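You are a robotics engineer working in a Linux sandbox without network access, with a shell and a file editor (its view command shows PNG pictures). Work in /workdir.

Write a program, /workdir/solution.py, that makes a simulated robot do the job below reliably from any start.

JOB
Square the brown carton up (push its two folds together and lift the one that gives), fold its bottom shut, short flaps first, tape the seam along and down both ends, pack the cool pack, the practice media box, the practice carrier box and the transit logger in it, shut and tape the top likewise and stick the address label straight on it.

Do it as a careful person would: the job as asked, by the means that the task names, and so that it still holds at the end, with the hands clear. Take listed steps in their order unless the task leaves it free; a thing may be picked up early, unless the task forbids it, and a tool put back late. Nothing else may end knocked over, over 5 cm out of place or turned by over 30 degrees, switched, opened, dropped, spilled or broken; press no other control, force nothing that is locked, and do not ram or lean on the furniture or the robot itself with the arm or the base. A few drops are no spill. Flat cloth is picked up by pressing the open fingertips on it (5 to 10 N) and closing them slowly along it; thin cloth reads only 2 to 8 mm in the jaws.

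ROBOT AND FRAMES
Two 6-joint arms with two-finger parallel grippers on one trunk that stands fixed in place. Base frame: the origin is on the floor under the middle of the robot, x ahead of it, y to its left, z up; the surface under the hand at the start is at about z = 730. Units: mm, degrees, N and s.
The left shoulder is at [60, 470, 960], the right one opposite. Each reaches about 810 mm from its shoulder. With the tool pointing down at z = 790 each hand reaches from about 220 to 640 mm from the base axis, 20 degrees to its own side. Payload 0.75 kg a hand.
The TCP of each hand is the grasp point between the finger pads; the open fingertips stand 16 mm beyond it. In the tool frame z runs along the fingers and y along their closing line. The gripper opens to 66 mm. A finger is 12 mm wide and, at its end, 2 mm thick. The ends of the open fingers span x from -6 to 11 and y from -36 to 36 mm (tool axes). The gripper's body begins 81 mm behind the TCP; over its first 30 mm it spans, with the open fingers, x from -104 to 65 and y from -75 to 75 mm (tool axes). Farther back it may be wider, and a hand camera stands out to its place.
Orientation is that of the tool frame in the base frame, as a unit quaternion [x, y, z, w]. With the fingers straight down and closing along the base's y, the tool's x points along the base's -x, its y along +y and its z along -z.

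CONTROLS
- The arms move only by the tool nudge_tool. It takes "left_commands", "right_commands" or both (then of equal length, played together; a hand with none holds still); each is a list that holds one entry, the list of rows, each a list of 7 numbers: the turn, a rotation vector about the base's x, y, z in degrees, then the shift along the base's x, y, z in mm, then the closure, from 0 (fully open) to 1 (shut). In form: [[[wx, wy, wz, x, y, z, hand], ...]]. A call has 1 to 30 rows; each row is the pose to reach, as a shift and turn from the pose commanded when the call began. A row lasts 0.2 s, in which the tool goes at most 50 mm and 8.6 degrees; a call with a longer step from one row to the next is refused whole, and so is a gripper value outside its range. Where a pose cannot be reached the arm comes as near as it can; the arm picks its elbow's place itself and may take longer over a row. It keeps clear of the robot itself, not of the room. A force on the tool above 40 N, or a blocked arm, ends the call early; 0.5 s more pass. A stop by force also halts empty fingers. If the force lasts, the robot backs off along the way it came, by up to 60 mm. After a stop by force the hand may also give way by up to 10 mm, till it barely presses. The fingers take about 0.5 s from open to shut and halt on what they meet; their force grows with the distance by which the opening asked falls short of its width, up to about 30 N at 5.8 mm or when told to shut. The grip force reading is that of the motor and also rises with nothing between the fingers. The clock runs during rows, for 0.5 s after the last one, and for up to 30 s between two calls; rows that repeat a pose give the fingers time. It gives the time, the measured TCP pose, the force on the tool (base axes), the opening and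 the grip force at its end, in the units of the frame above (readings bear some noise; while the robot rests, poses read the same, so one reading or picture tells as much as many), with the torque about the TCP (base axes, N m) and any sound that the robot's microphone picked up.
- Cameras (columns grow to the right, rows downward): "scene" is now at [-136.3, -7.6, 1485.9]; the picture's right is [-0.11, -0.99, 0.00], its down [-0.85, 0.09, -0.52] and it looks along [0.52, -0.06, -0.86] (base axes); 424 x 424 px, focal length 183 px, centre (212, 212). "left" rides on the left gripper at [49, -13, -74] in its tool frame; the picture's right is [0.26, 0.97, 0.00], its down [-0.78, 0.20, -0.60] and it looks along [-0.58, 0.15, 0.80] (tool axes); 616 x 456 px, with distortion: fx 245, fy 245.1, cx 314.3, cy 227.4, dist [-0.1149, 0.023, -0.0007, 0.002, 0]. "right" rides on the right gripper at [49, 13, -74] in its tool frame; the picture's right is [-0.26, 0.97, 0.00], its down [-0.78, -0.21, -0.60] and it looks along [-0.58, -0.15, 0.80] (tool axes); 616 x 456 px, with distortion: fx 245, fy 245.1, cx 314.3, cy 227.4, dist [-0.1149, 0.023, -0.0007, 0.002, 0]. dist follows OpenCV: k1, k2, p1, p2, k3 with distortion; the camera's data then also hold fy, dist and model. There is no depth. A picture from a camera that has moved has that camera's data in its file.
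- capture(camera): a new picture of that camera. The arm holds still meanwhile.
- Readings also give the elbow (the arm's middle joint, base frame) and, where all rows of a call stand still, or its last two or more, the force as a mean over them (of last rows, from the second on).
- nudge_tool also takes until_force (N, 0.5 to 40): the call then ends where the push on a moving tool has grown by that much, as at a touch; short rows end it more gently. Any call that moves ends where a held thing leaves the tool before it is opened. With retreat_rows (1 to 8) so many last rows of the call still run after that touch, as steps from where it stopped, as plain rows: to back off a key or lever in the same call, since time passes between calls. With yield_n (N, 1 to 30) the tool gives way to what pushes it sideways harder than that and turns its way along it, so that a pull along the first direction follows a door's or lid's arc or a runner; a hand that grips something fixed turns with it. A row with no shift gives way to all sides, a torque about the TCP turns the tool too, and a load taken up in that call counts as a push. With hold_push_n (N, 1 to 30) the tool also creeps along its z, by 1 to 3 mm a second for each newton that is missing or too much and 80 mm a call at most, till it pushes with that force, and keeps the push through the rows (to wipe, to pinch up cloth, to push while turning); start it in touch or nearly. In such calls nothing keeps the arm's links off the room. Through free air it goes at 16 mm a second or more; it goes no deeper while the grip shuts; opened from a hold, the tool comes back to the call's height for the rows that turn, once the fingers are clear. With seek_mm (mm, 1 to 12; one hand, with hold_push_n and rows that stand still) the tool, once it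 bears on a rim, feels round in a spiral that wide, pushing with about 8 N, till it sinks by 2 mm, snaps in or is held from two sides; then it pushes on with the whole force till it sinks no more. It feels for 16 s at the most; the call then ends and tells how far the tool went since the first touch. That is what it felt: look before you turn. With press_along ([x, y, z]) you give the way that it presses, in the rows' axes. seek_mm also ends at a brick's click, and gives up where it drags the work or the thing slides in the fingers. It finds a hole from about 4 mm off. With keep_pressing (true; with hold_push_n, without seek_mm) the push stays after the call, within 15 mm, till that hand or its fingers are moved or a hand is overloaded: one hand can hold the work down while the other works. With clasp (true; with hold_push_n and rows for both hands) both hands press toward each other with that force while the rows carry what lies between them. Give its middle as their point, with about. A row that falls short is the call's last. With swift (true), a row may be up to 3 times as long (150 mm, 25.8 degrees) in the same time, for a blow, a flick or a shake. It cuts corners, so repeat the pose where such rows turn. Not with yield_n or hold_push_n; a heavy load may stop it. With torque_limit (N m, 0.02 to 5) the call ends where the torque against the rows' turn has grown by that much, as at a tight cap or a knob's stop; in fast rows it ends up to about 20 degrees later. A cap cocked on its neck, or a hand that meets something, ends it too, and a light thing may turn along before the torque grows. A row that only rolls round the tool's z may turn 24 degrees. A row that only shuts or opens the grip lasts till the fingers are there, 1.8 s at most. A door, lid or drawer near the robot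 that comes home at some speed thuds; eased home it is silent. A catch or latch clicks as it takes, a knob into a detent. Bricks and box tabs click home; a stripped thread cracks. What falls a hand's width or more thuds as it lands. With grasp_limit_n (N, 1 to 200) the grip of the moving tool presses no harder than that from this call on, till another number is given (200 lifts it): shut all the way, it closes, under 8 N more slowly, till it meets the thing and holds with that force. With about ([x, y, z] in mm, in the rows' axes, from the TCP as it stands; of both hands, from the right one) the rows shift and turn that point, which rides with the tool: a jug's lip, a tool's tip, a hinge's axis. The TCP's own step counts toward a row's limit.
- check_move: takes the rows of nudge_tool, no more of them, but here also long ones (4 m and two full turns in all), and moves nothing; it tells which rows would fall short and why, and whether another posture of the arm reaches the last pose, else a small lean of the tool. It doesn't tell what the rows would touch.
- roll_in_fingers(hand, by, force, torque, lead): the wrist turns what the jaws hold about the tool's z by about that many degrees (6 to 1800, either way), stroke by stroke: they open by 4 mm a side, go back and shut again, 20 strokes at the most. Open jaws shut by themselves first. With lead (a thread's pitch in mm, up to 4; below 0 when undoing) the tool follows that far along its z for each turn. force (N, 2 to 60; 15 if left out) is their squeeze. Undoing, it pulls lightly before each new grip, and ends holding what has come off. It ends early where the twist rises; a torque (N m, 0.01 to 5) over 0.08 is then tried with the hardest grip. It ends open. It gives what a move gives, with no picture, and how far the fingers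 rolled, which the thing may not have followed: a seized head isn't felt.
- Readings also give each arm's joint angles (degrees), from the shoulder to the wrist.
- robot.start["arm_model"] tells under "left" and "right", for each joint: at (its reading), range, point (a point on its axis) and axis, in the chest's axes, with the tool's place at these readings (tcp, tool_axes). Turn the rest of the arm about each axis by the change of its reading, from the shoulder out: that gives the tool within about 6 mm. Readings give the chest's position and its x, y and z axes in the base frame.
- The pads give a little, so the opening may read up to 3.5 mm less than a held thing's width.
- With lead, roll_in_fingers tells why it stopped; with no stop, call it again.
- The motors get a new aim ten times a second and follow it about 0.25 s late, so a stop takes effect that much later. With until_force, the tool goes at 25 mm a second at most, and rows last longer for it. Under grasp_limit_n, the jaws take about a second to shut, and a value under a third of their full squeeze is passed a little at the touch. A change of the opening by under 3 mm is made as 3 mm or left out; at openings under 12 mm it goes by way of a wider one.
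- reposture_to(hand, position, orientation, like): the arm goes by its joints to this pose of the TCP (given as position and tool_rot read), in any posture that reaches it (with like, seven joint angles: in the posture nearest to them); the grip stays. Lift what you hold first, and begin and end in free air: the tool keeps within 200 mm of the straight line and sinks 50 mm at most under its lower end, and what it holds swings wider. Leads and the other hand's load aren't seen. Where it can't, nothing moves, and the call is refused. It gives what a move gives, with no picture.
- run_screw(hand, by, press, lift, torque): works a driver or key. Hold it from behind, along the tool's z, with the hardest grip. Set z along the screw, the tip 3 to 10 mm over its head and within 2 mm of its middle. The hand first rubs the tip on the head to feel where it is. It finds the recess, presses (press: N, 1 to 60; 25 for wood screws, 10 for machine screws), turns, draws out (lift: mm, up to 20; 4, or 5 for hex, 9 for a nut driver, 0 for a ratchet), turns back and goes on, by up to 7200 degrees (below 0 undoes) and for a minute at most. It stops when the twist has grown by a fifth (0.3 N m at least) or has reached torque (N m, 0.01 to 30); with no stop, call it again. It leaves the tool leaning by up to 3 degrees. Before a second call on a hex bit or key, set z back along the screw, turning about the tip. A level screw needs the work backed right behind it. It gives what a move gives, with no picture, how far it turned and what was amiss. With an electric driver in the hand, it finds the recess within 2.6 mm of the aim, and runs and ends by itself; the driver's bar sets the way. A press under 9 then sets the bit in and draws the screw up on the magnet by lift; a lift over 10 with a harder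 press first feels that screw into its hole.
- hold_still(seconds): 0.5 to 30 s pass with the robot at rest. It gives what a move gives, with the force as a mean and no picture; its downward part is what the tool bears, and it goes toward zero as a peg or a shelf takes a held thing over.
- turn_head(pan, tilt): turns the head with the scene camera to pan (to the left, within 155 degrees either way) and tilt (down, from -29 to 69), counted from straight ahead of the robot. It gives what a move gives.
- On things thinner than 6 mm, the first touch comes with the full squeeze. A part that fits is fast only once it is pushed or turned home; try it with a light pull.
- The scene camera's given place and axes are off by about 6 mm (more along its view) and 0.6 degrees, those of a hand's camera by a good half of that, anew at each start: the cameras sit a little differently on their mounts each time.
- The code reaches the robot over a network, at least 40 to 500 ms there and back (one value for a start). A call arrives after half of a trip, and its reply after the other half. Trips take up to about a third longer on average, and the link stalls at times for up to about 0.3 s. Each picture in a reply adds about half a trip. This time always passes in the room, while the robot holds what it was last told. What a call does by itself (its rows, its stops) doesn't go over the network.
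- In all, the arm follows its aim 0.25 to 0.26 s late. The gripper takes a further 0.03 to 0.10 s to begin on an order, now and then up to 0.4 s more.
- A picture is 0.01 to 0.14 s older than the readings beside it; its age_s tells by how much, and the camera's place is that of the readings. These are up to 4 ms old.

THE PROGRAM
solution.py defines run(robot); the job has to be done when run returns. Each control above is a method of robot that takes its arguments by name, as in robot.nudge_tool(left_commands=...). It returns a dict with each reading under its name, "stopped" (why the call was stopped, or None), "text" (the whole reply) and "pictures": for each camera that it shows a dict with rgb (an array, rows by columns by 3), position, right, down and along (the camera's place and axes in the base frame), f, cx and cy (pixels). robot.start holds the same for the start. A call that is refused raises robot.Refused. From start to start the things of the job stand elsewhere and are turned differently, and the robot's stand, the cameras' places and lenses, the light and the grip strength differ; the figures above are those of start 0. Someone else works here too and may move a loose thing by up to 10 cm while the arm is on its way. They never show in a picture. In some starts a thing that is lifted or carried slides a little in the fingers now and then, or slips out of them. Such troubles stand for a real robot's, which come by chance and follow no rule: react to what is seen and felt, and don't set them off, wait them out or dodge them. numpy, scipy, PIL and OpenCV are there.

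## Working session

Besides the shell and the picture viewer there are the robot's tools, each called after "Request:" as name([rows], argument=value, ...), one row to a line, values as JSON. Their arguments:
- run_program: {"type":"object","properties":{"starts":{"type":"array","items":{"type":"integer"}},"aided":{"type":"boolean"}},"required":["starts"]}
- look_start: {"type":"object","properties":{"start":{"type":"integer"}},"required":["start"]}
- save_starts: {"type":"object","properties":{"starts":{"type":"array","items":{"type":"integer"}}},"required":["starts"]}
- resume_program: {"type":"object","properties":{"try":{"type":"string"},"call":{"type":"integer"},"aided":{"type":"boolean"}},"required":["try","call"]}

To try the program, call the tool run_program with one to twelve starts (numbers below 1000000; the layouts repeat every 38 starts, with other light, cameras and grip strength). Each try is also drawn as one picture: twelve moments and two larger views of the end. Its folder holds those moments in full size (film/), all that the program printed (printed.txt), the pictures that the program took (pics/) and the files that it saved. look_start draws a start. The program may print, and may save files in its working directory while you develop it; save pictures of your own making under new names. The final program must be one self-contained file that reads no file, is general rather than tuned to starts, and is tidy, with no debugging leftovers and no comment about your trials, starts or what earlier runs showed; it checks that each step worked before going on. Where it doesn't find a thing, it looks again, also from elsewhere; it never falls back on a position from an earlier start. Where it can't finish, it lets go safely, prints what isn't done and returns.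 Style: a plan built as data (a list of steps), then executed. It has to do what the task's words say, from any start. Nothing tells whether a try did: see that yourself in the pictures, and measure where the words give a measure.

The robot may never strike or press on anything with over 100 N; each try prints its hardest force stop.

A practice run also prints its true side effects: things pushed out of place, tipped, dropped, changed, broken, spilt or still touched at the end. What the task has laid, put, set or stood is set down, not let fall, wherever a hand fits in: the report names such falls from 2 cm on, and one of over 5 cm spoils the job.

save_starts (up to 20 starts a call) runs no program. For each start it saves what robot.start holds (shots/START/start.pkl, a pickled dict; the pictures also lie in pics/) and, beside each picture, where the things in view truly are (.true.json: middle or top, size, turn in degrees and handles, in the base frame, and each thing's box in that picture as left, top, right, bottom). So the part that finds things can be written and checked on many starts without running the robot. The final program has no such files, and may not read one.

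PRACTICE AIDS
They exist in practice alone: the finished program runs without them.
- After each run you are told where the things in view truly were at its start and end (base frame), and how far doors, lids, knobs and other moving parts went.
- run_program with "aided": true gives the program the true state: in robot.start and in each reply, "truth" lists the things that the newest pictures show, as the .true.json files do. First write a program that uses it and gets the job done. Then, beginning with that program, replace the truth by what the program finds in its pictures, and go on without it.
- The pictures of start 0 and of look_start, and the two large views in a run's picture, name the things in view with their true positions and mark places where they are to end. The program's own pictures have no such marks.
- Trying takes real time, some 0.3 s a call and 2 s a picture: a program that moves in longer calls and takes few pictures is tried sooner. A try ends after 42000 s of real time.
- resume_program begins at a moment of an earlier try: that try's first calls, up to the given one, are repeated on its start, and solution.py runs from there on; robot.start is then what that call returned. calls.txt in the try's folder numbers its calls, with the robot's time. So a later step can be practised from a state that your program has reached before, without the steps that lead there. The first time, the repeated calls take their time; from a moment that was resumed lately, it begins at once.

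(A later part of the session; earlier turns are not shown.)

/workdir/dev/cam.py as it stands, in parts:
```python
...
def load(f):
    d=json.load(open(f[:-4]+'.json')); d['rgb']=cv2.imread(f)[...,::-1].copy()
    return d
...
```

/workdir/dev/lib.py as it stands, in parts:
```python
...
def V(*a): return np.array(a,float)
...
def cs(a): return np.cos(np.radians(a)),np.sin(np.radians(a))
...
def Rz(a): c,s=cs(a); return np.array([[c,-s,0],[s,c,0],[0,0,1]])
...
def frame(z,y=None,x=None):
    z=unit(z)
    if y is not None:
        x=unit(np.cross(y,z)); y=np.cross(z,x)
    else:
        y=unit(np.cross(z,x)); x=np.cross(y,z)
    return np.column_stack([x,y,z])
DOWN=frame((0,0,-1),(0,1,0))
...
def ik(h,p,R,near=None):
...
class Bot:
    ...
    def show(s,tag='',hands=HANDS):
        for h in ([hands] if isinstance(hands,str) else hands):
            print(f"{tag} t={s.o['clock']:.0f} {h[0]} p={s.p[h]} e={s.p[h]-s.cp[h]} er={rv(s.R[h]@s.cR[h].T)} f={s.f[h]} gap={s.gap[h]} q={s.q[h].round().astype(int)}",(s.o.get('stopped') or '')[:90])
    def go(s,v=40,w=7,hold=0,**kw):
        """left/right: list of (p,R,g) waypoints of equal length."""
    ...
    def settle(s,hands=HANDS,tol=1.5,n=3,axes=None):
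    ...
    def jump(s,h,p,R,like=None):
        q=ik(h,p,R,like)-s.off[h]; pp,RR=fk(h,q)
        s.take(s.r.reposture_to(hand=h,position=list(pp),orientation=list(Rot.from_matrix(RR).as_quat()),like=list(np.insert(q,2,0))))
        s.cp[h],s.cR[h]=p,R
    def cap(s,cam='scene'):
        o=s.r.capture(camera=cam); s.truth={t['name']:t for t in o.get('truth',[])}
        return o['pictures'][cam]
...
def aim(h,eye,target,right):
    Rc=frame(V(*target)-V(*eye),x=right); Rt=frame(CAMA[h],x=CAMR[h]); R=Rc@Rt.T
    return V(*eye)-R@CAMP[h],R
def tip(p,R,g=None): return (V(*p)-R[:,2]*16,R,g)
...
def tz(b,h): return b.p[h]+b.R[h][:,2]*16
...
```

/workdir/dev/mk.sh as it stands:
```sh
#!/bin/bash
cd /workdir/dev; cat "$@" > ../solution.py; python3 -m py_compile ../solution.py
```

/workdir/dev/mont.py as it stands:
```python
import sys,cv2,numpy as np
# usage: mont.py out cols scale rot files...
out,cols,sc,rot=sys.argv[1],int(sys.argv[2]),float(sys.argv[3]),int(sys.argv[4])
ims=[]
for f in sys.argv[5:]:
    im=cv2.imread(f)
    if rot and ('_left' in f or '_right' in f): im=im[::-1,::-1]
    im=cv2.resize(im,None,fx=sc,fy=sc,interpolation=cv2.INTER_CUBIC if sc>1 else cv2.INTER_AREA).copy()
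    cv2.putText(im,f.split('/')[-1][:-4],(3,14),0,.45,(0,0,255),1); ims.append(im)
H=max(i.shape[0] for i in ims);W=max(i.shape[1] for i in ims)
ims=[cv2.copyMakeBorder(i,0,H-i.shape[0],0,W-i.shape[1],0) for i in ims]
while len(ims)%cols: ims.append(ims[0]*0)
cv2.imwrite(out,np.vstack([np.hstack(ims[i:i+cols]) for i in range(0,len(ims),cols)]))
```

Request:
resume_program(try="024_start3", call=41, aided=true)

```text
start 3: the program ran to its end; ended at 137 s after 44 calls; force stops 1, the hardest at 40 N; side effects: course carton left bottom is still touched; course carton back bottom is still touched; course carton right bottom is still touched; picture: runs/057_start3/film.png
truly, at the start (base frame, mm): brown carton middle [420.0, -15.0, 732.0], turned -90.0 degrees; cool pack middle [367.0, 174.0, 742.0], turned 162.0 degrees; brown carton inside top [375.0, -15.0, 808.0], turned -90.0 degrees; practice media box middle [363.0, 392.0, 749.0], turned -106.0 degrees; practice carrier box middle [549.0, 256.0, 743.0], turned -108.0 degrees; transit logger middle [432.0, 276.0, 739.0], turned 107.0 degrees; address label middle [375.0, -535.0, 806.0], turned -90.0 degrees; brown carton back bottom flap middle [331.0, -165.0, 741.0], turned to 0.0 degrees (shut 90.0, open 0.0); brown carton back wall middle [420.0, -165.0, 741.0], turned to 178.0 degrees (shut 90.0, open 0.0); brown carton front bottom flap middle [331.0, -15.0, 732.0], turned to 0.0 degrees (shut 90.0, open 0.0); brown carton left bottom flap middle [335.0, 20.0, 738.0], turned to 0.0 degrees (shut 90.0, open 0.0); brown carton left wall middle [420.0, 20.0, 738.0], turned to 2.0 degrees (shut 90.0, open 0.0); brown carton back top flap middle [509.0, -165.0, 741.0], turned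 to 0.0 degrees (shut 90.0, open 0.0); brown carton front top flap middle [509.0, -15.0, 732.0], turned to 0.0 degrees (shut 90.0, open 0.0); brown carton left top flap middle [505.0, 20.0, 738.0], turned to 0.0 degrees (shut 90.0, open 0.0); blue tape gun middle [444.0, -391.0, 759.0], turned 10.0 degrees
truly, at the end (base frame, mm): brown carton middle [288.0, -90.0, 856.0], turned -64.0 degrees; cool pack middle [367.0, 191.0, 742.0], turned 166.0 degrees; brown carton inside top [357.0, -57.0, 901.0], turned -64.0 degrees; practice media box middle [363.0, 392.0, 749.0], turned -106.0 degrees; practice carrier box middle [549.0, 256.0, 743.0], turned -108.0 degrees; transit logger middle [432.0, 276.0, 739.0], turned 107.0 degrees; address label middle [375.0, -535.0, 806.0], turned -90.0 degrees; brown carton right bottom flap middle [392.0, -126.0, 900.0], turned to 95.2 degrees (shut 90.0, open 0.0); brown carton left bottom flap middle [322.0, 13.0, 927.0], turned to 51.8 degrees (shut 90.0, open 0.0); brown carton left wall middle [310.0, 41.0, 856.0], turned to 87.4 degrees (shut 90.0, open 0.0); brown carton back bottom flap middle [425.0, -31.0, 945.0], turned to 6.6 degrees (shut 90.0, open 0.0); brown carton right wall middle [407.0, -160.0, 856.0], turned to 87.4 degrees (shut 90.0, open 0.0); brown carton back wall middle [429.0, -29.0, 856.0], turned to 92.6 degrees (shut 90.0, open 0.0); brown carton front bottom flap middle [288.0, -90.0, 945.0], turned to 0.3 degrees (shut 90.0, open 0.0); brown carton left top flap middle [310.0, 41.0, 771.0], turned to 0.0 degrees (shut 90.0, open 0.0); brown carton right top flap middle [407.0, -160.0, 771.0], turned to 0.0 degrees (shut 90.0, open 0.0)
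truly, parts that move: brown carton back bottom flap turns from 90 (shut) to 0 (open) degrees: 0 at the start, 0 to 8 on the way, 6.6 at the end; brown carton back wall turns from 90 (shut) to 0 (open) degrees: 178 at the start, 45 to 178 on the way, 92.6 at the end; brown carton front bottom flap turns from 90 (shut) to 0 (open) degrees: 0 at the start, 0 to 0.5 on the way, 0.3 at the end; brown carton left bottom flap turns from 90 (shut) to 0 (open) degrees: 0 at the start, 0 to 98.2 on the way, 51.8 at the end; brown carton left wall turns from 90 (shut) to 0 (open) degrees: 2 at the start, 2 to 135 on the way, 87.4 at the end; brown carton back top flap turns from 90 (shut) to 0 (open) degrees: 0 at the start, -1.7 to 2.6 on the way, -1.7 at the end; brown carton front top flap turns from 90 (shut) to 0 (open) degrees: 0 at the start, 0 to 5.1 on the way, 5.1 at the end; brown carton left top flap turns from 90 (shut) to 0 (open) degrees: 0 at the start, 0 to 0 on the way, 0 at the end
.2 bt=2 [351.6  46.2 860.3] [ 438.9 -167.3  855. ] [-9. 16. 14.] [ -0. -10.   9.] 
free O=[368.5 -58.4 856.1] yaw=24.1 u=[ -0.    0.1 -57.3] roll=0 th=85.1  [313.7 143.6 974.2] [ 471.2 -264.4  960.3] [ 6. -3. -4.] [ 1.  1. -5.] 
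start O=[368.5 -58.4 856.1] yaw=24.1 u=[ -0.    0.1 -57.3] roll=0 th=85.1  
90 O=[365.5 -57.5 856.3] yaw=25.7 u=[ -0.    0.  -57.3] roll=0 th=89.4 lb=81 rb=84 [344.9   2.9 910.3] [ 398.  -120.5  910.7] [ 0. -0.  5.] [ 1. -0.  7.] 
105 O=[364.  -55.5 856.3] yaw=26.0 u=[ -0.    0.  -57.3] roll=0 th=90.5 lb=98 rb=96 [342.4   6.8 898.6] [ 396.3 -119.3  901.8] [-1.  3.  5.] [ 0. -0. 12.] 
end O=[362.5 -54.3 856.2] yaw=26.3 u=[  0.1   0.1 -57.3] roll=0 th=89.4 lb=50 rb=49 
start O=[362.5 -54.3 856.2] yaw=26.3 u=[  0.1   0.1 -57.3] roll=0 th=89.4 lb=50 rb=49 
LIMIT left -3.8317988632485935 [ 69.5   6.8 116.6 109.5  -5.1  73.8]
TEXT ['left hand out of reach, approached as far as the arm can: row 2 (row 2: joint 6 at its end (1 is at the shoulder); short by 13.0 mm and 1.0 degrees)']
TEXT ['left hand out of reach, approached as far as the arm can: row 1 (row 1: joint 6 at its end (1 is at the shoulder); short by 23.0 mm and 1.0 degrees)']
TEXT ['left hand out of reach, approached as far as the arm can: row 1 (row 1: joint 6 at its end (1 is at the shoulder); short by 21.0 mm and 1.0 degrees)']
TEXT ['left hand out of reach, approached as far as the arm can: row 1 (row 1: joint 6 at its end (1 is at the shoulder); short by 18.0 mm and 1.0 degrees)']
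TEXT ['left hand out of reach, approached as far as the arm can: row 1 (row 1: joint 6 at its end (1 is at the shoulder); short by 28.0 mm and 5.0 degrees)']
TEXT ['left hand out of reach, approached as far as the arm can: row 1 (row 1: joint 6 at its end (1 is at the shoulder); short by 21.0 mm and 4.0 degrees)']
down O=[361.7 -55.1 856.3] yaw=26.1 u=[ -0.    0.  -57.3] roll=0 th=89.1 lb=53 rb=110 ft=1 
     [-84 106   0] [-16 104   0] [ 90 -85 -14] [ 22 -84 -11] [-1.  5. 13.] [ 3.  2. 15.]
20 O=[360.3 -58.5 856.3] yaw=26.1 u=[  0.    0.  -57.3] roll=0 th=87.3 bb=8 lb=53 rb=98 bt=-1 ft=3 
     [-84 108  -2] [-16 106  -2] [ 84 -76  28] [ 24 -83  -4] [-0.  2.  9.] [ 7.  3. 18.]
STOP stopped in row 3 (right hand): the arm was blocked (hand on something outside); the comman
40 O=[358.5 -59.5 856.3] yaw=25.9 u=[ -0.    0.  -57.3] roll=0 th=87.4 bb=6 lb=51 rb=95 bt=-1 ft=5 stopped in row 3 (right hand): the arm w
     [-84 108  -2] [-16 106  -2] [ 85 -76  30] [ 26 -82  -3] [-2.  2.  1.] [-1. -1.  2.]
```

```bash
cd /workdir
python - <<'E'
import json,glob,numpy as np
for s in range(20):
    T={}
    for f in glob.glob(f'/workdir/shots/{s}/pics/*.true.json'):
        j=json.load(open(f)); j=j if isinstance(j,list) else j.get('things',j)
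        for t in j: T[t['name']]=t
    l=T.get('address label'); g=T.get('blue tape gun')
    print(s,l and (l['centre'],l['yaw'],l['size']),g and (g['handles'][0],g['yaw']))
print(T.keys())
E
ls runs/*/pics/*right.png | awk -F/ '{print $2}' | uniq -c | head -12
```

```text
0 ([343.0, -519.0, 806.0], -62.0, [76.0, 114.0, 0.0]) None
1 ([384.0, -530.0, 806.0], -83.0, [76.0, 114.0, 0.0]) ([344.0, -377.0, 759.0], 20.0)
2 ([409.0, -614.0, 806.0], -103.0, [76.0, 114.0, 0.0]) ([351.0, -446.0, 759.0], -7.0)
3 ([375.0, -535.0, 806.0], -90.0, [76.0, 114.0, 0.0]) ([355.0, -424.0, 759.0], 10.0)
4 ([398.0, -625.0, 806.0], -56.0, [76.0, 114.0, 0.0]) ([361.0, -451.0, 759.0], 0.0)
5 ([340.0, -515.0, 806.0], -71.0, [76.0, 114.0, 0.0]) ([348.0, -356.0, 759.0], 3.0)
6 ([289.0, -543.0, 806.0], -96.0, [76.0, 114.0, 0.0]) ([349.0, -396.0, 759.0], 8.0)
7 ([382.0, -541.0, 806.0], -91.0, [76.0, 114.0, 0.0]) ([368.0, -396.0, 759.0], 2.0)
8 ([268.0, -507.0, 806.0], -110.0, [76.0, 114.0, 0.0]) ([343.0, -355.0, 759.0], 1.0)
9 ([419.0, -577.0, 806.0], -114.0, [76.0, 114.0, 0.0]) ([395.0, -420.0, 759.0], 24.0)
10 ([311.0, -577.0, 806.0], -87.0, [76.0, 114.0, 0.0]) ([357.0, -390.0, 759.0], 2.0)
11 ([375.0, -485.0, 806.0], -90.0, [76.0, 114.0, 0.0]) ([355.0, -374.0, 759.0], 10.0)
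12 ([348.0, -574.0, 806.0], -91.0, [76.0, 114.0, 0.0]) None
13 ([325.0, -485.0, 806.0], -90.0, [76.0, 114.0, 0.0]) ([305.0, -374.0, 759.0], 10.0)
14 ([426.0, -641.0, 806.0], -54.0, [76.0, 114.0, 0.0]) ([348.0, -450.0, 759.0], 10.0)
15 ([375.0, -535.0, 806.0], -90.0, [76.0, 114.0, 0.0]) ([355.0, -424.0, 759.0], 10.0)
16 ([325.0, -585.0, 806.0], -90.0, [76.0, 114.0, 0.0]) ([305.0, -474.0, 759.0], 10.0)
17 ([357.0, -603.0, 806.0], -87.0, [76.0, 114.0, 0.0]) ([399.0, -449.0, 759.0], 5.0)
18 ([411.0, -482.0, 806.0], -98.0, [76.0, 114.0, 0.0]) ([358.0, -327.0, 759.0], -6.0)
19 ([340.0, -570.0, 806.0], -88.0, [76.0, 114.0, 0.0]) ([337.0, -410.0, 759.0], 14.0)
dict_keys(['brown carton', 'cool pack', 'brown carton inside', 'practice media box', 'practice carrier box', 'transit logger', 'address label', 'brown carton back bottom flap', 'brown carton back wall', 'brown carton front bottom flap', 'brown carton left bottom flap', 'brown carton left wall', 'brown carton back top flap', 'brown carton front top flap', 'brown carton left top flap', 'blue tape gun'])
      1 002_start1
      9 003_start3
      8 004_start3
     18 005_start3
     18 005_start41
      1 006_start3
      3 007_start3
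      2 008_start3
      2 009_start3
      1 010_start3
      1 011_start3
      2 012_start3
```

```bash
cd /workdir; cat > dev/r.py <<'E'
def run(robot):
    b=Bot(robot); L=V(375,-535,806)
    for eye,right in [(L+V(-20,0,170),(0,1,0)),(L+V(-130,0,110),(0,1,0)),(L+V(-70,110,70),(1,0,0)),(L+V(-70,-120,60),(-1,0,0))]:
        p,R=aim('right',eye,L+V(-25,0,-10),right); print(p,ik('right',p,R))
        b.go(right=(b.cp['right']*V(1,1,0)+Z*1000,)); b.jump('right',p+Z*60,R); b.go(right=(p,R)); b.settle('right',n=1); b.cap('right'); b.show('', 'right')
    print(b.truth.get('address label'))
E
dev/mk.sh lib.py r.py
```

```text
(no output)
```

Request:
run_program(starts=[3], aided=true)

```text
start 3: the program ran to its end; ended at 22 s after 16 calls; force stops 0; side effects: none; picture: runs/058_start3/film.png
truly, at the start (base frame, mm): brown carton middle [420.0, -15.0, 732.0], turned -90.0 degrees; cool pack middle [367.0, 174.0, 742.0], turned 162.0 degrees; brown carton inside top [375.0, -15.0, 808.0], turned -90.0 degrees; practice media box middle [363.0, 392.0, 749.0], turned -106.0 degrees; practice carrier box middle [549.0, 256.0, 743.0], turned -108.0 degrees; transit logger middle [432.0, 276.0, 739.0], turned 107.0 degrees; address label middle [375.0, -535.0, 806.0], turned -90.0 degrees; brown carton back bottom flap middle [331.0, -165.0, 741.0], turned to 0.0 degrees (shut 90.0, open 0.0); brown carton back wall middle [420.0, -165.0, 741.0], turned to 178.0 degrees (shut 90.0, open 0.0); brown carton front bottom flap middle [331.0, -15.0, 732.0], turned to 0.0 degrees (shut 90.0, open 0.0); brown carton left bottom flap middle [335.0, 20.0, 738.0], turned to 0.0 degrees (shut 90.0, open 0.0); brown carton left wall middle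 [420.0, 20.0, 738.0], turned to 2.0 degrees (shut 90.0, open 0.0); brown carton back top flap middle [509.0, -165.0, 741.0], turned to 0.0 degrees (shut 90.0, open 0.0); brown carton front top flap middle [509.0, -15.0, 732.0], turned to 0.0 degrees (shut 90.0, open 0.0); brown carton left top flap middle [505.0, 20.0, 738.0], turned to 0.0 degrees (shut 90.0, open 0.0); blue tape gun middle [444.0, -391.0, 759.0], turned 10.0 degrees
truly, at the end (base frame, mm): brown carton middle [420.0, -15.0, 732.0], turned -90.0 degrees; cool pack middle [367.0, 174.0, 742.0], turned 162.0 degrees; brown carton inside top [375.0, -15.0, 808.0], turned -90.0 degrees; practice media box middle [363.0, 392.0, 749.0], turned -106.0 degrees; practice carrier box middle [549.0, 256.0, 743.0], turned -108.0 degrees; transit logger middle [432.0, 276.0, 739.0], turned 107.0 degrees; address label middle [375.0, -535.0, 806.0], turned -90.0 degrees; label feeder middle [401.0, -535.0, 767.0], turned -90.0 degrees; blue tape gun middle [444.0, -391.0, 759.0], turned 10.0 degrees; brown carton left bottom flap middle [335.0, 20.0, 738.0], turned to 0.0 degrees (shut 90.0, open 0.0); brown carton left wall middle [420.0, 20.0, 738.0], turned to 2.0 degrees (shut 90.0, open 0.0); brown carton front bottom flap middle [331.0, -15.0, 732.0], turned to 0.0 degrees (shut 90.0, open 0.0); brown carton left top flap middle [505.0, 20.0, 738.0], turned to 0.0 degrees (shut 90.0, open 0.0); brown carton right bottom flap middle [335.0, -200.0, 734.0], turned to -0.0 degrees (shut 90.0, open 0.0); brown carton right wall middle [420.0, -200.0, 734.0], turned to 2.0 degrees (shut 90.0, open 0.0); brown carton back bottom flap middle [331.0, -165.0, 741.0], turned to 0.0 degrees (shut 90.0, open 0.0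)
truly, parts that move: brown carton back bottom flap turns from 90 (shut) to 0 (open) degrees: 0 at the start, 0 to 0 on the way, 0 at the end; brown carton back wall turns from 90 (shut) to 0 (open) degrees: 178 at the start, 178 to 178 on the way, 178 at the end; brown carton front bottom flap turns from 90 (shut) to 0 (open) degrees: 0 at the start, 0 to 0 on the way, 0 at the end; brown carton left bottom flap turns from 90 (shut) to 0 (open) degrees: 0 at the start, 0 to 0 on the way, 0 at the end; brown carton left wall turns from 90 (shut) to 0 (open) degrees: 2 at the start, 2 to 2 on the way, 2 at the end; brown carton back top flap turns from 90 (shut) to 0 (open) degrees: 0 at the start, 0 to 0 on the way, 0 at the end; brown carton front top flap turns from 90 (shut) to 0 (open) degrees: 0 at the start, 0 to 0 on the way, 0 at the end; brown carton left top flap turns from 90 (shut) to 0 (open) degrees: 0 at the start, 0 to 0 on the way, 0 at the end
[ 348.7 -535.3  886.5] [ -8.9  22.8 101.9  -5.8  93.4 -22.1]
 t=4 r p=[ 347.9 -535.2  887.3] e=[-0.9  0.1  0.8] er=[ 0.1  0.4 -0. ] f=[0.6 0.1 2.8] gap=66.0 q=[ -7  23 102  -8  93 -22] 
[ 301.2 -535.3  846.1] [-15.9  -5.6 142.5   1.5  38.8 -31.9]
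 t=9 r p=[ 300.2 -534.7  846.7] e=[-1.   0.7  0.6] er=[0.2 0.4 0.2] f=[ 1.4 -0.4  2.1] gap=66.0 q=[-14  -5 142  -1  38 -32] 
[ 332.8 -491.7  822.8] [  7.9   0.2 146.5 -41.1  26.6 105.9]
 t=14 r p=[ 332.  -491.6  822.8] e=[-0.9  0.1 -0. ] er=[ 0.   0.2 -0.3] f=[0.6 0.1 3.8] gap=66.0 q=[ 10   0 146 -43  26 106] 
[ 332.9 -583.4  819.8] [ -39.6   10.7  133.7   38.2   44.5 -160.4]
 t=21 r p=[ 332.1 -582.9  820.7] e=[-0.8  0.5  0.9] er=[0.1 0.3 0.4] f=[ 1.5 -1.   2.6] gap=66.0 q=[ -38   11  133   35   44 -160] 
{'name': 'address label', 'centre': [375.0, -535.0, 806.0], 'size': [76.0, 114.0, 0.0], 'yaw': -90.0, 'tilt': 0, 'foot_top_z': [805.0, 806.0]}
```

```bash
cd /workdir; python dev/mont.py tmp/m.png 2 1.1 1 $(ls runs/058_start3/pics/*_right.png | tail -4)
```

```text
(no output)
```

View /workdir/tmp/m.png

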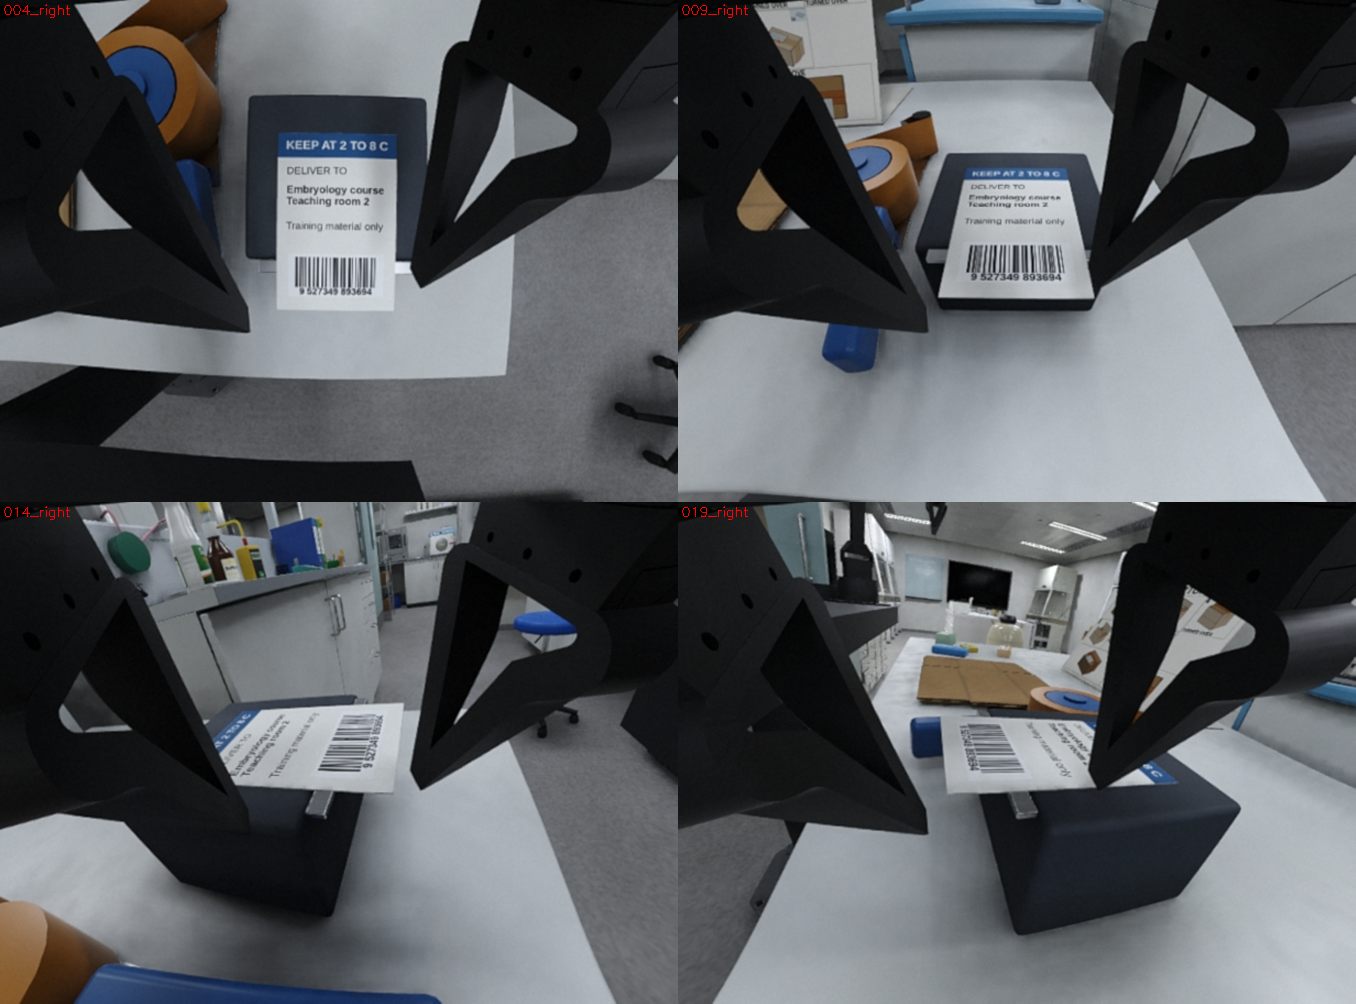

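```bash
cd /workdir; cat > dev/r.py <<'E'
def run(robot):
    b=Bot(robot); L=V(375,-535,806); pit=35
    def see(tag):
        b.cap('right'); print(tag,tz(b,'right'),b.f['right'].round(),b.gap['right'],[(t['centre'],t['yaw'],t['tilt'],t['foot_top_z']) for n,t in b.truth.items() if 'label' in n],(b.o['stopped'] or '')[:50])
    z=V(cs(pit)[0],0,-cs(pit)[1]); R=frame(z,x=V(0,-1,0)); T=L+V(-57+16,0,0)
    p=tip(T,R)[0]; print(ik('right',p,R))
    b.jump('right',p+V(-10,0,110),R); b.go(right=[(p+V(-35,0,25),R,.5)]); b.settle('right'); see('pre')
    b.go(right=(p,R,.5),v=5); b.settle('right'); see('at')
    b.go(right=(p,R,1),hold=4); see('shut')
    b.go(right=(p+V(-10,0,10),R,1),v=3); see('pull')
    b.go(right=(p+V(-15,0,50),R,1),v=5); see('pull')
    b.go(right=(p+V(0,0,130),R,1),v=8); see('up'); b.cap()
E
dev/mk.sh lib.py r.py
```

```text
(no output)
```

Request:
run_program(starts=[3], aided=true)

```text
start 3: the program ran to its end; ended at 24 s after 20 calls; force stops 0; side effects: none; picture: runs/059_start3/film.png
truly, at the start (base frame, mm): brown carton middle [420.0, -15.0, 732.0], turned -90.0 degrees; cool pack middle [367.0, 174.0, 742.0], turned 162.0 degrees; brown carton inside top [375.0, -15.0, 808.0], turned -90.0 degrees; practice media box middle [363.0, 392.0, 749.0], turned -106.0 degrees; practice carrier box middle [549.0, 256.0, 743.0], turned -108.0 degrees; transit logger middle [432.0, 276.0, 739.0], turned 107.0 degrees; address label middle [375.0, -535.0, 806.0], turned -90.0 degrees; brown carton back bottom flap middle [331.0, -165.0, 741.0], turned to 0.0 degrees (shut 90.0, open 0.0); brown carton back wall middle [420.0, -165.0, 741.0], turned to 178.0 degrees (shut 90.0, open 0.0); brown carton front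 bottom flap middle [331.0, -15.0, 732.0], turned to 0.0 degrees (shut 90.0, open 0.0); brown carton left bottom flap middle [335.0, 20.0, 738.0], turned to 0.0 degrees (shut 90.0, open 0.0); brown carton left wall middle [420.0, 20.0, 738.0], turned to 2.0 degrees (shut 90.0, open 0.0); brown carton back top flap middle [509.0, -165.0, 741.0], turned to 0.0 degrees (shut 90.0, open 0.0); brown carton front top flap middle [509.0, -15.0, 732.0], turned to 0.0 degrees (shut 90.0, open 0.0); brown carton left top flap middle [505.0, 20.0, 738.0], turned to 0.0 degrees (shut 90.0, open 0.0); blue tape gun middle [444.0, -391.0, 759.0], turned 10.0 degrees
truly, at the end (base frame, mm): brown carton middle [420.0, -15.0, 732.0], turned -90.0 degrees; cool pack middle [367.0, 174.0, 742.0], turned 162.0 degrees; brown carton inside top [375.0, -15.0, 808.0], turned -90.0 degrees; practice media box middle [363.0, 392.0, 749.0], turned -106.0 degrees; practice carrier box middle [549.0, 256.0, 743.0], turned -108.0 degrees; transit logger middle [432.0, 276.0, 739.0], turned 107.0 degrees; address label middle [364.0, -535.0, 806.0], turned -88.0 degrees; label feeder middle [401.0, -535.0, 767.0], turned -90.0 degrees; blue tape gun middle [444.0, -391.0, 759.0], turned 10.0 degrees; brown carton left bottom flap middle [335.0, 20.0, 738.0], turned to 0.0 degrees (shut 90.0, open 0.0); brown carton left wall middle [420.0, 20.0, 738.0], turned to 2.0 degrees (shut 90.0, open 0.0); brown carton front bottom flap middle [331.0, -15.0, 732.0], turned to 0.0 degrees (shut 90.0, open 0.0); brown carton left top flap middle [505.0, 20.0, 738.0], turned to 0.0 degrees (shut 90.0, open 0.0); brown carton right bottom flap middle [335.0, -200.0, 734.0], turned to -0.0 degrees (shut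 90.0, open 0.0); brown carton back bottom flap middle [331.0, -165.0, 741.0], turned to 0.0 degrees (shut 90.0, open 0.0); brown carton back wall middle [420.0, -165.0, 741.0], turned to 178.0 degrees (shut 90.0, open 0.0)
truly, parts that move: brown carton back bottom flap turns from 90 (shut) to 0 (open) degrees: 0 at the start, 0 to 0 on the way, 0 at the end; brown carton back wall turns from 90 (shut) to 0 (open) degrees: 178 at the start, 178 to 178 on the way, 178 at the end; brown carton front bottom flap turns from 90 (shut) to 0 (open) degrees: 0 at the start, 0 to 0 on the way, 0 at the end; brown carton left bottom flap turns from 90 (shut) to 0 (open) degrees: 0 at the start, 0 to 0 on the way, 0 at the end; brown carton left wall turns from 90 (shut) to 0 (open) degrees: 2 at the start, 2 to 2 on the way, 2 at the end; brown carton back top flap turns from 90 (shut) to 0 (open) degrees: 0 at the start, 0 to 0 on the way, 0 at the end; brown carton front top flap turns from 90 (shut) to 0 (open) degrees: 0 at the start, 0 to 0 on the way, 0 at the end; brown carton left top flap turns from 90 (shut) to 0 (open) degrees: 0 at the start, 0 to 0 on the way, 0 at the end
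[-33.7  17.5 168.3 148.2  59.8  86.3]
TEXT ["right hand out of reach, approached as far as the arm can: row 3 (row 3: the arm would meet the robot's body; short by 28.0 mm and 1.0 degrees)"]
TEXT ["right hand out of reach, approached as far as the arm can: row 1 (row 1: the arm would meet the robot's body; short by 25.0 mm and 1.0 degrees)"]
TEXT ["right hand out of reach, approached as far as the arm can: row 1 (row 1: the arm would meet the robot's body; short by 24.0 mm and 1.0 degrees)"]
TEXT ["right hand out of reach, approached as far as the arm can: row 1 (row 1: the arm would meet the robot's body; short by 25.0 mm and 1.0 degrees)"]
pre [ 306.4 -534.9  859. ] [2. 1. 3.] 33.1 [([375.0, -535.0, 806.0], -90.0, 0, [805.0, 806.0]), ([401.0, -535.0, 767.0], -90.0, 0, [730.0, 805.0])] 
at [ 335.2 -536.3  806.4] [1. 1. 3.] 33.1 [([363.0, -535.0, 809.0], -88.0, 4, [805.0, 813.0]), ([401.0, -535.0, 767.0], -90.0, 0, [730.0, 805.0])] 
shut [ 333.4 -534.9  804.3] [-1.  1. -8.] 0.0 [([364.0, -535.0, 807.0], -88.0, 1, [806.0, 809.0]), ([401.0, -535.0, 767.0], -90.0, 0, [730.0, 805.0])] 
pull [ 326.9 -537.   815.5] [ 3.  0. -8.] 0.0 [([364.0, -535.0, 806.0], -88.0, 1, [804.0, 807.0]), ([401.0, -535.0, 767.0], -90.0, 0, [730.0, 805.0])] 
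pull [ 320.5 -536.6  854.6] [ 1. -4. -5.] 0.0 [([364.0, -535.0, 806.0], -88.0, 1, [804.0, 807.0]), ([401.0, -535.0, 767.0], -90.0, 0, [730.0, 805.0])] 
up [ 332.6 -536.   930.1] [-0. -0. -3.] 0.0 [([364.0, -535.0, 806.0], -88.0, 1, [804.0, 807.0]), ([401.0, -535.0, 767.0], -90.0, 0, [730.0, 805.0])]
```

```bash
cd /workdir; python dev/mont.py tmp/m.png 3 0.75 1 $(ls runs/059_start3/pics/*_right.png | tail -6)
```

```text
(no output)
```

View /workdir/tmp/m.png

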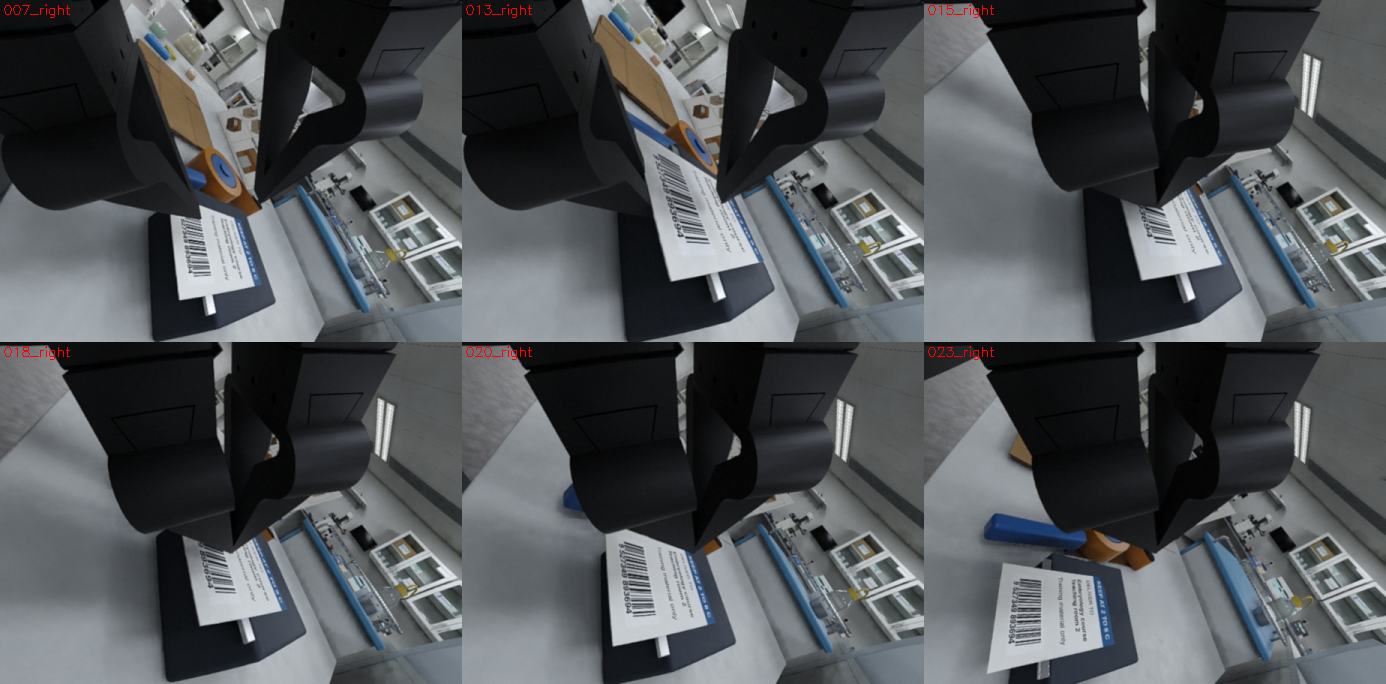

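```bash
cd /workdir
cat dev/cam.py | head -40; cat runs/058_start3/pics/004_right.json | head -c 700
```

```text
import json,cv2,numpy as np
from lib import *
def load(f):
    d=json.load(open(f[:-4]+'.json')); d['rgb']=cv2.imread(f)[...,::-1].copy()
    return d
class Cam:
    def __init__(s,d):
        s.im=d['rgb']; s.p=V(*d['position']); R=np.column_stack([d['right'],d['down'],d['along']]); s.R=Rot.from_matrix(R).as_matrix()
        s.K=np.array([[d['f'],0,d['cx']],[0,d.get('fy',d['f']),d['cy']],[0,0,1.]]); s.D=V(*d.get('dist',[0]*5))
    def proj(s,P):
        P=np.asarray(P,float); c=(P-s.p)@s.R; z=np.maximum(c[...,2],1e-3); x=c[...,0]/z; y=c[...,1]/z
        r2=np.minimum(x*x+y*y,9); k1,k2,p1,p2,k3=s.D; a=1+k1*r2+k2*r2*r2+k3*r2**3
        xd=x*a+2*p1*x*y+p2*(r2+2*x*x); yd=y*a+p1*(r2+2*y*y)+2*p2*x*y
        return np.stack([xd*s.K[0,0]+s.K[0,2],yd*s.K[1,1]+s.K[1,2]],-1)
    def ray(s,uv):
        uv=np.asarray(uv,float); n=cv2.undistortPointsIter(uv.reshape(-1,1,2),s.K,s.D,None,None,(3,40,1e-6)).reshape(-1,2)
        return (np.c_[n,np.ones(len(n))]@s.R.T).reshape(uv.shape[:-1]+(3,))
    def hit(s,uv,z):
        r=s.ray(uv); return s.p+r*((z-s.p[2])/r[...,2:3])
    def ortho(s,x0,x1,y0,y1,z,res=1.):
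        X,Y=np.meshgrid(np.arange(x1,x0,-res),np.arange(y1,y0,-res),indexing='ij')
        uv=s.proj(np.stack([X,Y,X*0+z],-1)).astype('float32')
        return cv2.remap(s.im,uv[...,0],uv[...,1],cv2.INTER_CUBIC)
def grid(im,x0,x1,y0,y1,res,step=50):
    im=im.copy()
    for x in range(int(np.ceil(x0/step))*step,int(x1),step):
        r=int((x1-x)/res); im[r:r+1,::3]=(255,0,0); cv2.putText(im,str(x),(0,r),0,.4,(255,0,0),1)
    for y in range(int(np.ceil(y0/step))*step,int(y1),step):
        r=int((y1-y)/res); im[::3,r:r+1]=(255,0,0); cv2.putText(im,str(y),(r,12),0,.4,(255,0,0),1)
    return im
def fixcam(c,h,q,off=OFFS):
    p0,R0=fk(h,q); p1,R1=fk(h,q+off[h]); D=R1@R0.T
    c.p=p1+D@(c.p-p0); c.R=D@c.R; return c
{"position": [358.6, -531.1, 973.2], "right": [-0.0586, 0.9974, -0.0427], "down": [0.998, 0.0576, -0.0255], "along": [-0.023, -0.0441, -0.9988], "f": 245.0, "cx": 314.3, "cy": 227.4, "fy": 245.1, "dist": [-0.1149, 0.023, -0.0007, 0.002, 0], "model": "radial", "age_s": 0.069}
```

```bash
cd /workdir; cat > dev/r.py <<'E'
def run(robot):
    b=Bot(robot)
    def see(tag):
        b.cap('right'); t=b.truth.get('address label'); R=b.R['right']
        print(tag,tz(b,'right'),b.f['right'].round(),b.gap['right'],t and (t['centre'],t['yaw'],t['tilt'],R.T@(V(*t['centre'])-tz(b,'right'))),(b.o['stopped'] or '')[:50]); return t
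    b.go(right=(V(330,-600,950),Rz(0)@DOWN))
    for y in (-560,-600,-640,-680,-720,-760):
        rows=[[0,0,0,0,y+600,-130,0],[0,0,0,-200,y+600,-130,0]]
        t=robot.check_move(right_commands=[rows])['text']; print(y,t[t.find('row'):][:110].replace('\n',' '))
    t=dict(centre=(375,-535,806),yaw=-90)
    for pit in (20,35,50):
        L=V(*t['centre'][:2],806); Q=Rz(t['yaw']+90); d=Q@V(*cs(60),0)
        z=d*cs(pit)[0]-Z*cs(pit)[1]; R=frame(z,x=np.cross(d,Z)*-1); T=L+Q@V(-57+13,-38+17,0)
        p=tip(T,R)[0]; print(ik('right',p,R))
        if pit==20: b.jump('right',p-d*50+Z*60,R)
        b.go(right=[(p-d*45+Z*30,R,.5),(p-d*40,R,.5)]); b.settle('right'); see('pre')
        b.go(right=(p,R,.5),v=4); b.settle('right'); see('at')
        b.go(right=(p+Z*4,R,1),hold=4); see('shut')
        b.go(right=(p+Z*110,R,1),v=6); see('up')
        b.go(right=(p+Z*110*cs(pit)[1],R,1),v=6); Rf=frame(d-Z*.15,x=R[:,0]); b.go(right=tip(T+Z*14,Rf,1),v=4,w=2); b.settle('right'); see('down')
        b.go(right=tip(T+Z*14,Rf,.8),hold=2); b.go(right=tip(T+Z*14-d*50,Rf,.8),v=5); t=see('free') or t
        if abs(t['centre'][2]-806)>3: return
E
dev/mk.sh lib.py r.py
```

```text
(no output)
```

Request:
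run_program(starts=[3], aided=true)

```text
start 3: the program ran to its end; ended at 86 s after 62 calls; force stops 0; side effects: course label is still touched; picture: runs/060_start3/film.png
truly, at the start (base frame, mm): brown carton middle [420.0, -15.0, 732.0], turned -90.0 degrees; cool pack middle [367.0, 174.0, 742.0], turned 162.0 degrees; brown carton inside top [375.0, -15.0, 808.0], turned -90.0 degrees; practice media box middle [363.0, 392.0, 749.0], turned -106.0 degrees; practice carrier box middle [549.0, 256.0, 743.0], turned -108.0 degrees; transit logger middle [432.0, 276.0, 739.0], turned 107.0 degrees; address label middle [375.0, -535.0, 806.0], turned -90.0 degrees; brown carton back bottom flap middle [331.0, -165.0, 741.0], turned to 0.0 degrees (shut 90.0, open 0.0); brown carton back wall middle [420.0, -165.0, 741.0], turned to 178.0 degrees (shut 90.0, open 0.0); brown carton front bottom flap middle [331.0, -15.0, 732.0], turned to 0.0 degrees (shut 90.0, open 0.0); brown carton left bottom flap middle [335.0, 20.0, 738.0], turned to 0.0 degrees (shut 90.0, open 0.0); brown carton left wall middle [420.0, 20.0, 738.0], turned to 2.0 degrees (shut 90.0, open 0.0); brown carton back top flap middle [509.0, -165.0, 741.0], turned to 0.0 degrees (shut 90.0, open 0.0); brown carton front top flap middle [509.0, -15.0, 732.0], turned to 0.0 degrees (shut 90.0, open 0.0); brown carton left top flap middle [505.0, 20.0, 738.0], turned to 0.0 degrees (shut 90.0, open 0.0); blue tape gun middle [444.0, -391.0, 759.0], turned 10.0 degrees
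truly, at the end (base frame, mm): brown carton middle [420.0, -15.0, 732.0], turned -90.0 degrees; cool pack middle [367.0, 174.0, 742.0], turned 162.0 degrees; brown carton inside top [375.0, -15.0, 808.0], turned -90.0 degrees; practice media box middle [363.0, 392.0, 749.0], turned -106.0 degrees; practice carrier box middle [549.0, 256.0, 743.0], turned -108.0 degrees; transit logger middle [432.0, 276.0, 739.0], turned 107.0 degrees; address label middle [310.0, -678.0, 780.0], turned -66.0 degrees; label feeder middle [401.0, -535.0, 767.0], turned -90.0 degrees; brown carton left bottom flap middle [335.0, 20.0, 738.0], turned to 0.0 degrees (shut 90.0, open 0.0); brown carton left wall middle [420.0, 20.0, 738.0], turned to 2.0 degrees (shut 90.0, open 0.0); brown carton front bottom flap middle [331.0, -15.0, 732.0], turned to 0.0 degrees (shut 90.0, open 0.0); blue tape gun middle [444.0, -391.0, 759.0], turned 10.0 degrees; brown carton left top flap middle [505.0, 20.0, 738.0], turned to 0.0 degrees (shut 90.0, open 0.0); brown carton back bottom flap middle [331.0, -165.0, 741.0], turned to 0.0 degrees (shut 90.0, open 0.0)
truly, parts that move: brown carton back bottom flap turns from 90 (shut) to 0 (open) degrees: 0 at the start, 0 to 0 on the way, 0 at the end; brown carton back wall turns from 90 (shut) to 0 (open) degrees: 178 at the start, 178 to 178 on the way, 178 at the end; brown carton front bottom flap turns from 90 (shut) to 0 (open) degrees: 0 at the start, 0 to 0 on the way, 0 at the end; brown carton left bottom flap turns from 90 (shut) to 0 (open) degrees: 0 at the start, 0 to 0 on the way, 0 at the end; brown carton left wall turns from 90 (shut) to 0 (open) degrees: 2 at the start, 2 to 2 on the way, 2 at the end; brown carton back top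 flap turns from 90 (shut) to 0 (open) degrees: 0 at the start, 0 to 0 on the way, 0 at the end; brown carton front top flap turns from 90 (shut) to 0 (open) degrees: 0 at the start, 0 to 0 on the way, 0 at the end; brown carton left top flap turns from 90 (shut) to 0 (open) degrees: 0 at the start, 0 to 0 on the way, 0 at the end
s body; short by 69.0 mm and 0.0 degrees; no clear posture reaches 
-600 row 2 (row 2: the arm would meet the robot's body; short by 61.0 mm and 0.0 degrees; no clear posture reaches 
-640 row 2 (row 2: the arm would meet the robot's body; short by 61.0 mm and 0.0 degrees; no clear posture reaches 
-680 row is in reach
-720 row is in reach
-760 row is in reach
[-57.   36.2 127.1  58.8  78.2 -74.8]
pre [ 311.1 -590.4  805.1] [-1.  3.  2.] 33.1 ([375.0, -535.0, 806.0], -90.0, 0, array([-27.8,  28.3,  74.7])) 
at [ 331.7 -556.1  805.9] [ 2. -2. -7.] 33.1 ([375.0, -535.0, 806.0], -90.0, 0, array([-27.1,  13.6,  37.4])) 
shut [ 330.5 -555.1  810.5] [ 0. -2. -6.] 0.0 ([374.0, -535.0, 805.0], -91.0, 1, array([-27.6,   8.2,  38.7])) 
up [ 330.5 -555.8  916.2] [-0.  0. -4.] 0.0 ([367.0, -539.0, 895.0], -89.0, 52, array([-23.4,  -8.7,  37.9])) 
down [ 331.1 -556.2  820.4] [-2.  3.  4.] 0.0 ([374.0, -536.0, 813.0], -90.0, 16, array([-26.9,  -1.5,  39.7])) 
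free [ 307.2 -599.2  820.9] [-0.  4.  4.] 13.0 ([349.0, -576.0, 809.0], -84.0, 9, array([-24.4,  -6.2,  42.3])) 
[-59.1  29.1 122.3  44.3  73.8 -65.9]
pre [ 291.5 -637.2  805. ] [-1.  2.  2.] 33.1 ([323.0, -611.0, 794.0], -71.0, 18, array([-18.1,  11.9,  36.5])) 
at [ 307.2 -601.6  805. ] [ 3. -5. -6.] 33.1 ([339.0, -576.0, 803.0], -73.0, 31, array([-18.7,  19.1,  31. ])) 
shut [ 308.  -601.8  807.8] [ 2. -2. -5.] 0.0 ([341.0, -572.0, 806.0], -75.0, 34, array([-18. ,  21.8,  34.4])) 
up [ 307.8 -602.   913.6] [ 0. -1. -4.] 0.0 ([338.0, -585.0, 884.0], -64.0, 62, array([-20.9,  -8.4,  39.6])) 
down [ 308.  -601.6  821.2] [-1.  4.  4.] 0.0 ([345.0, -571.0, 813.0], -75.0, 14, array([-21.1,  -1.8,  43.9])) 
free [ 288.4 -647.5  819.4] [-2.  4.  4.] 13.0 ([325.0, -617.0, 807.0], -72.0, 6, array([-20.8,  -6.4,  44.2])) 
[-57.6  25.9 114.8  28.2  72.3 -62.3]
pre [ 280.3 -688.3  803.2] [ 2. -3. -2.] 33.1 ([302.0, -682.0, 758.0], -61.0, 51, array([-20.3, -20.9,  41.3])) 
at [ 290.3 -649.7  805.8] [ 3. -6. -4.] 33.1 ([315.0, -648.0, 761.0], -75.0, 54, array([-24. , -23.6,  38.6])) 
shut [ 290.4 -650.5  809.5] [ 2. -2. -5.] 0.0 ([324.0, -631.0, 778.0], -53.0, 57, array([-28.7,  -0.3,  41. ])) 
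up [ 289.4 -650.   913.5] [ 0. -2. -4.] 0.0 ([321.0, -635.0, 879.0], -52.0, 68, array([-28. ,  -6.1,  39.9])) 
down [ 289.9 -651.1  820.9] [-2.  5.  4.] 0.0 ([324.0, -625.0, 801.0], -65.0, 51, array([-27.8, -14.8,  35.4])) 
free [ 280.2 -699.4  819.9] [-2.  7.  3.] 13.0 ([310.0, -678.0, 781.0], -66.0, 55, array([-24.5, -34.8,  32.3]))
```

```bash
cd /workdir; python dev/mont.py tmp/m.png 3 0.75 1 $(ls runs/060_start3/pics/*_right.png | tail -18 | head -9); grep -n nudge runs/060_start3/calls.txt | head -16 | awk '{printf "%s %s; ",$1,$2}'
```

```text
1:1 3.2; 9:9 7.5; 10:10 8.4; 12:12 11.7; 13:13 12.6; 14:14 13.5; 16:16 15.5; 18:18 20.1; 20:20 23.8; 21:21 25.9; 22:22 26.8; 24:24 28.7; 25:25 31.4; 27:27 33.4; 28:28 34.3; 30:30 37.5; 
```

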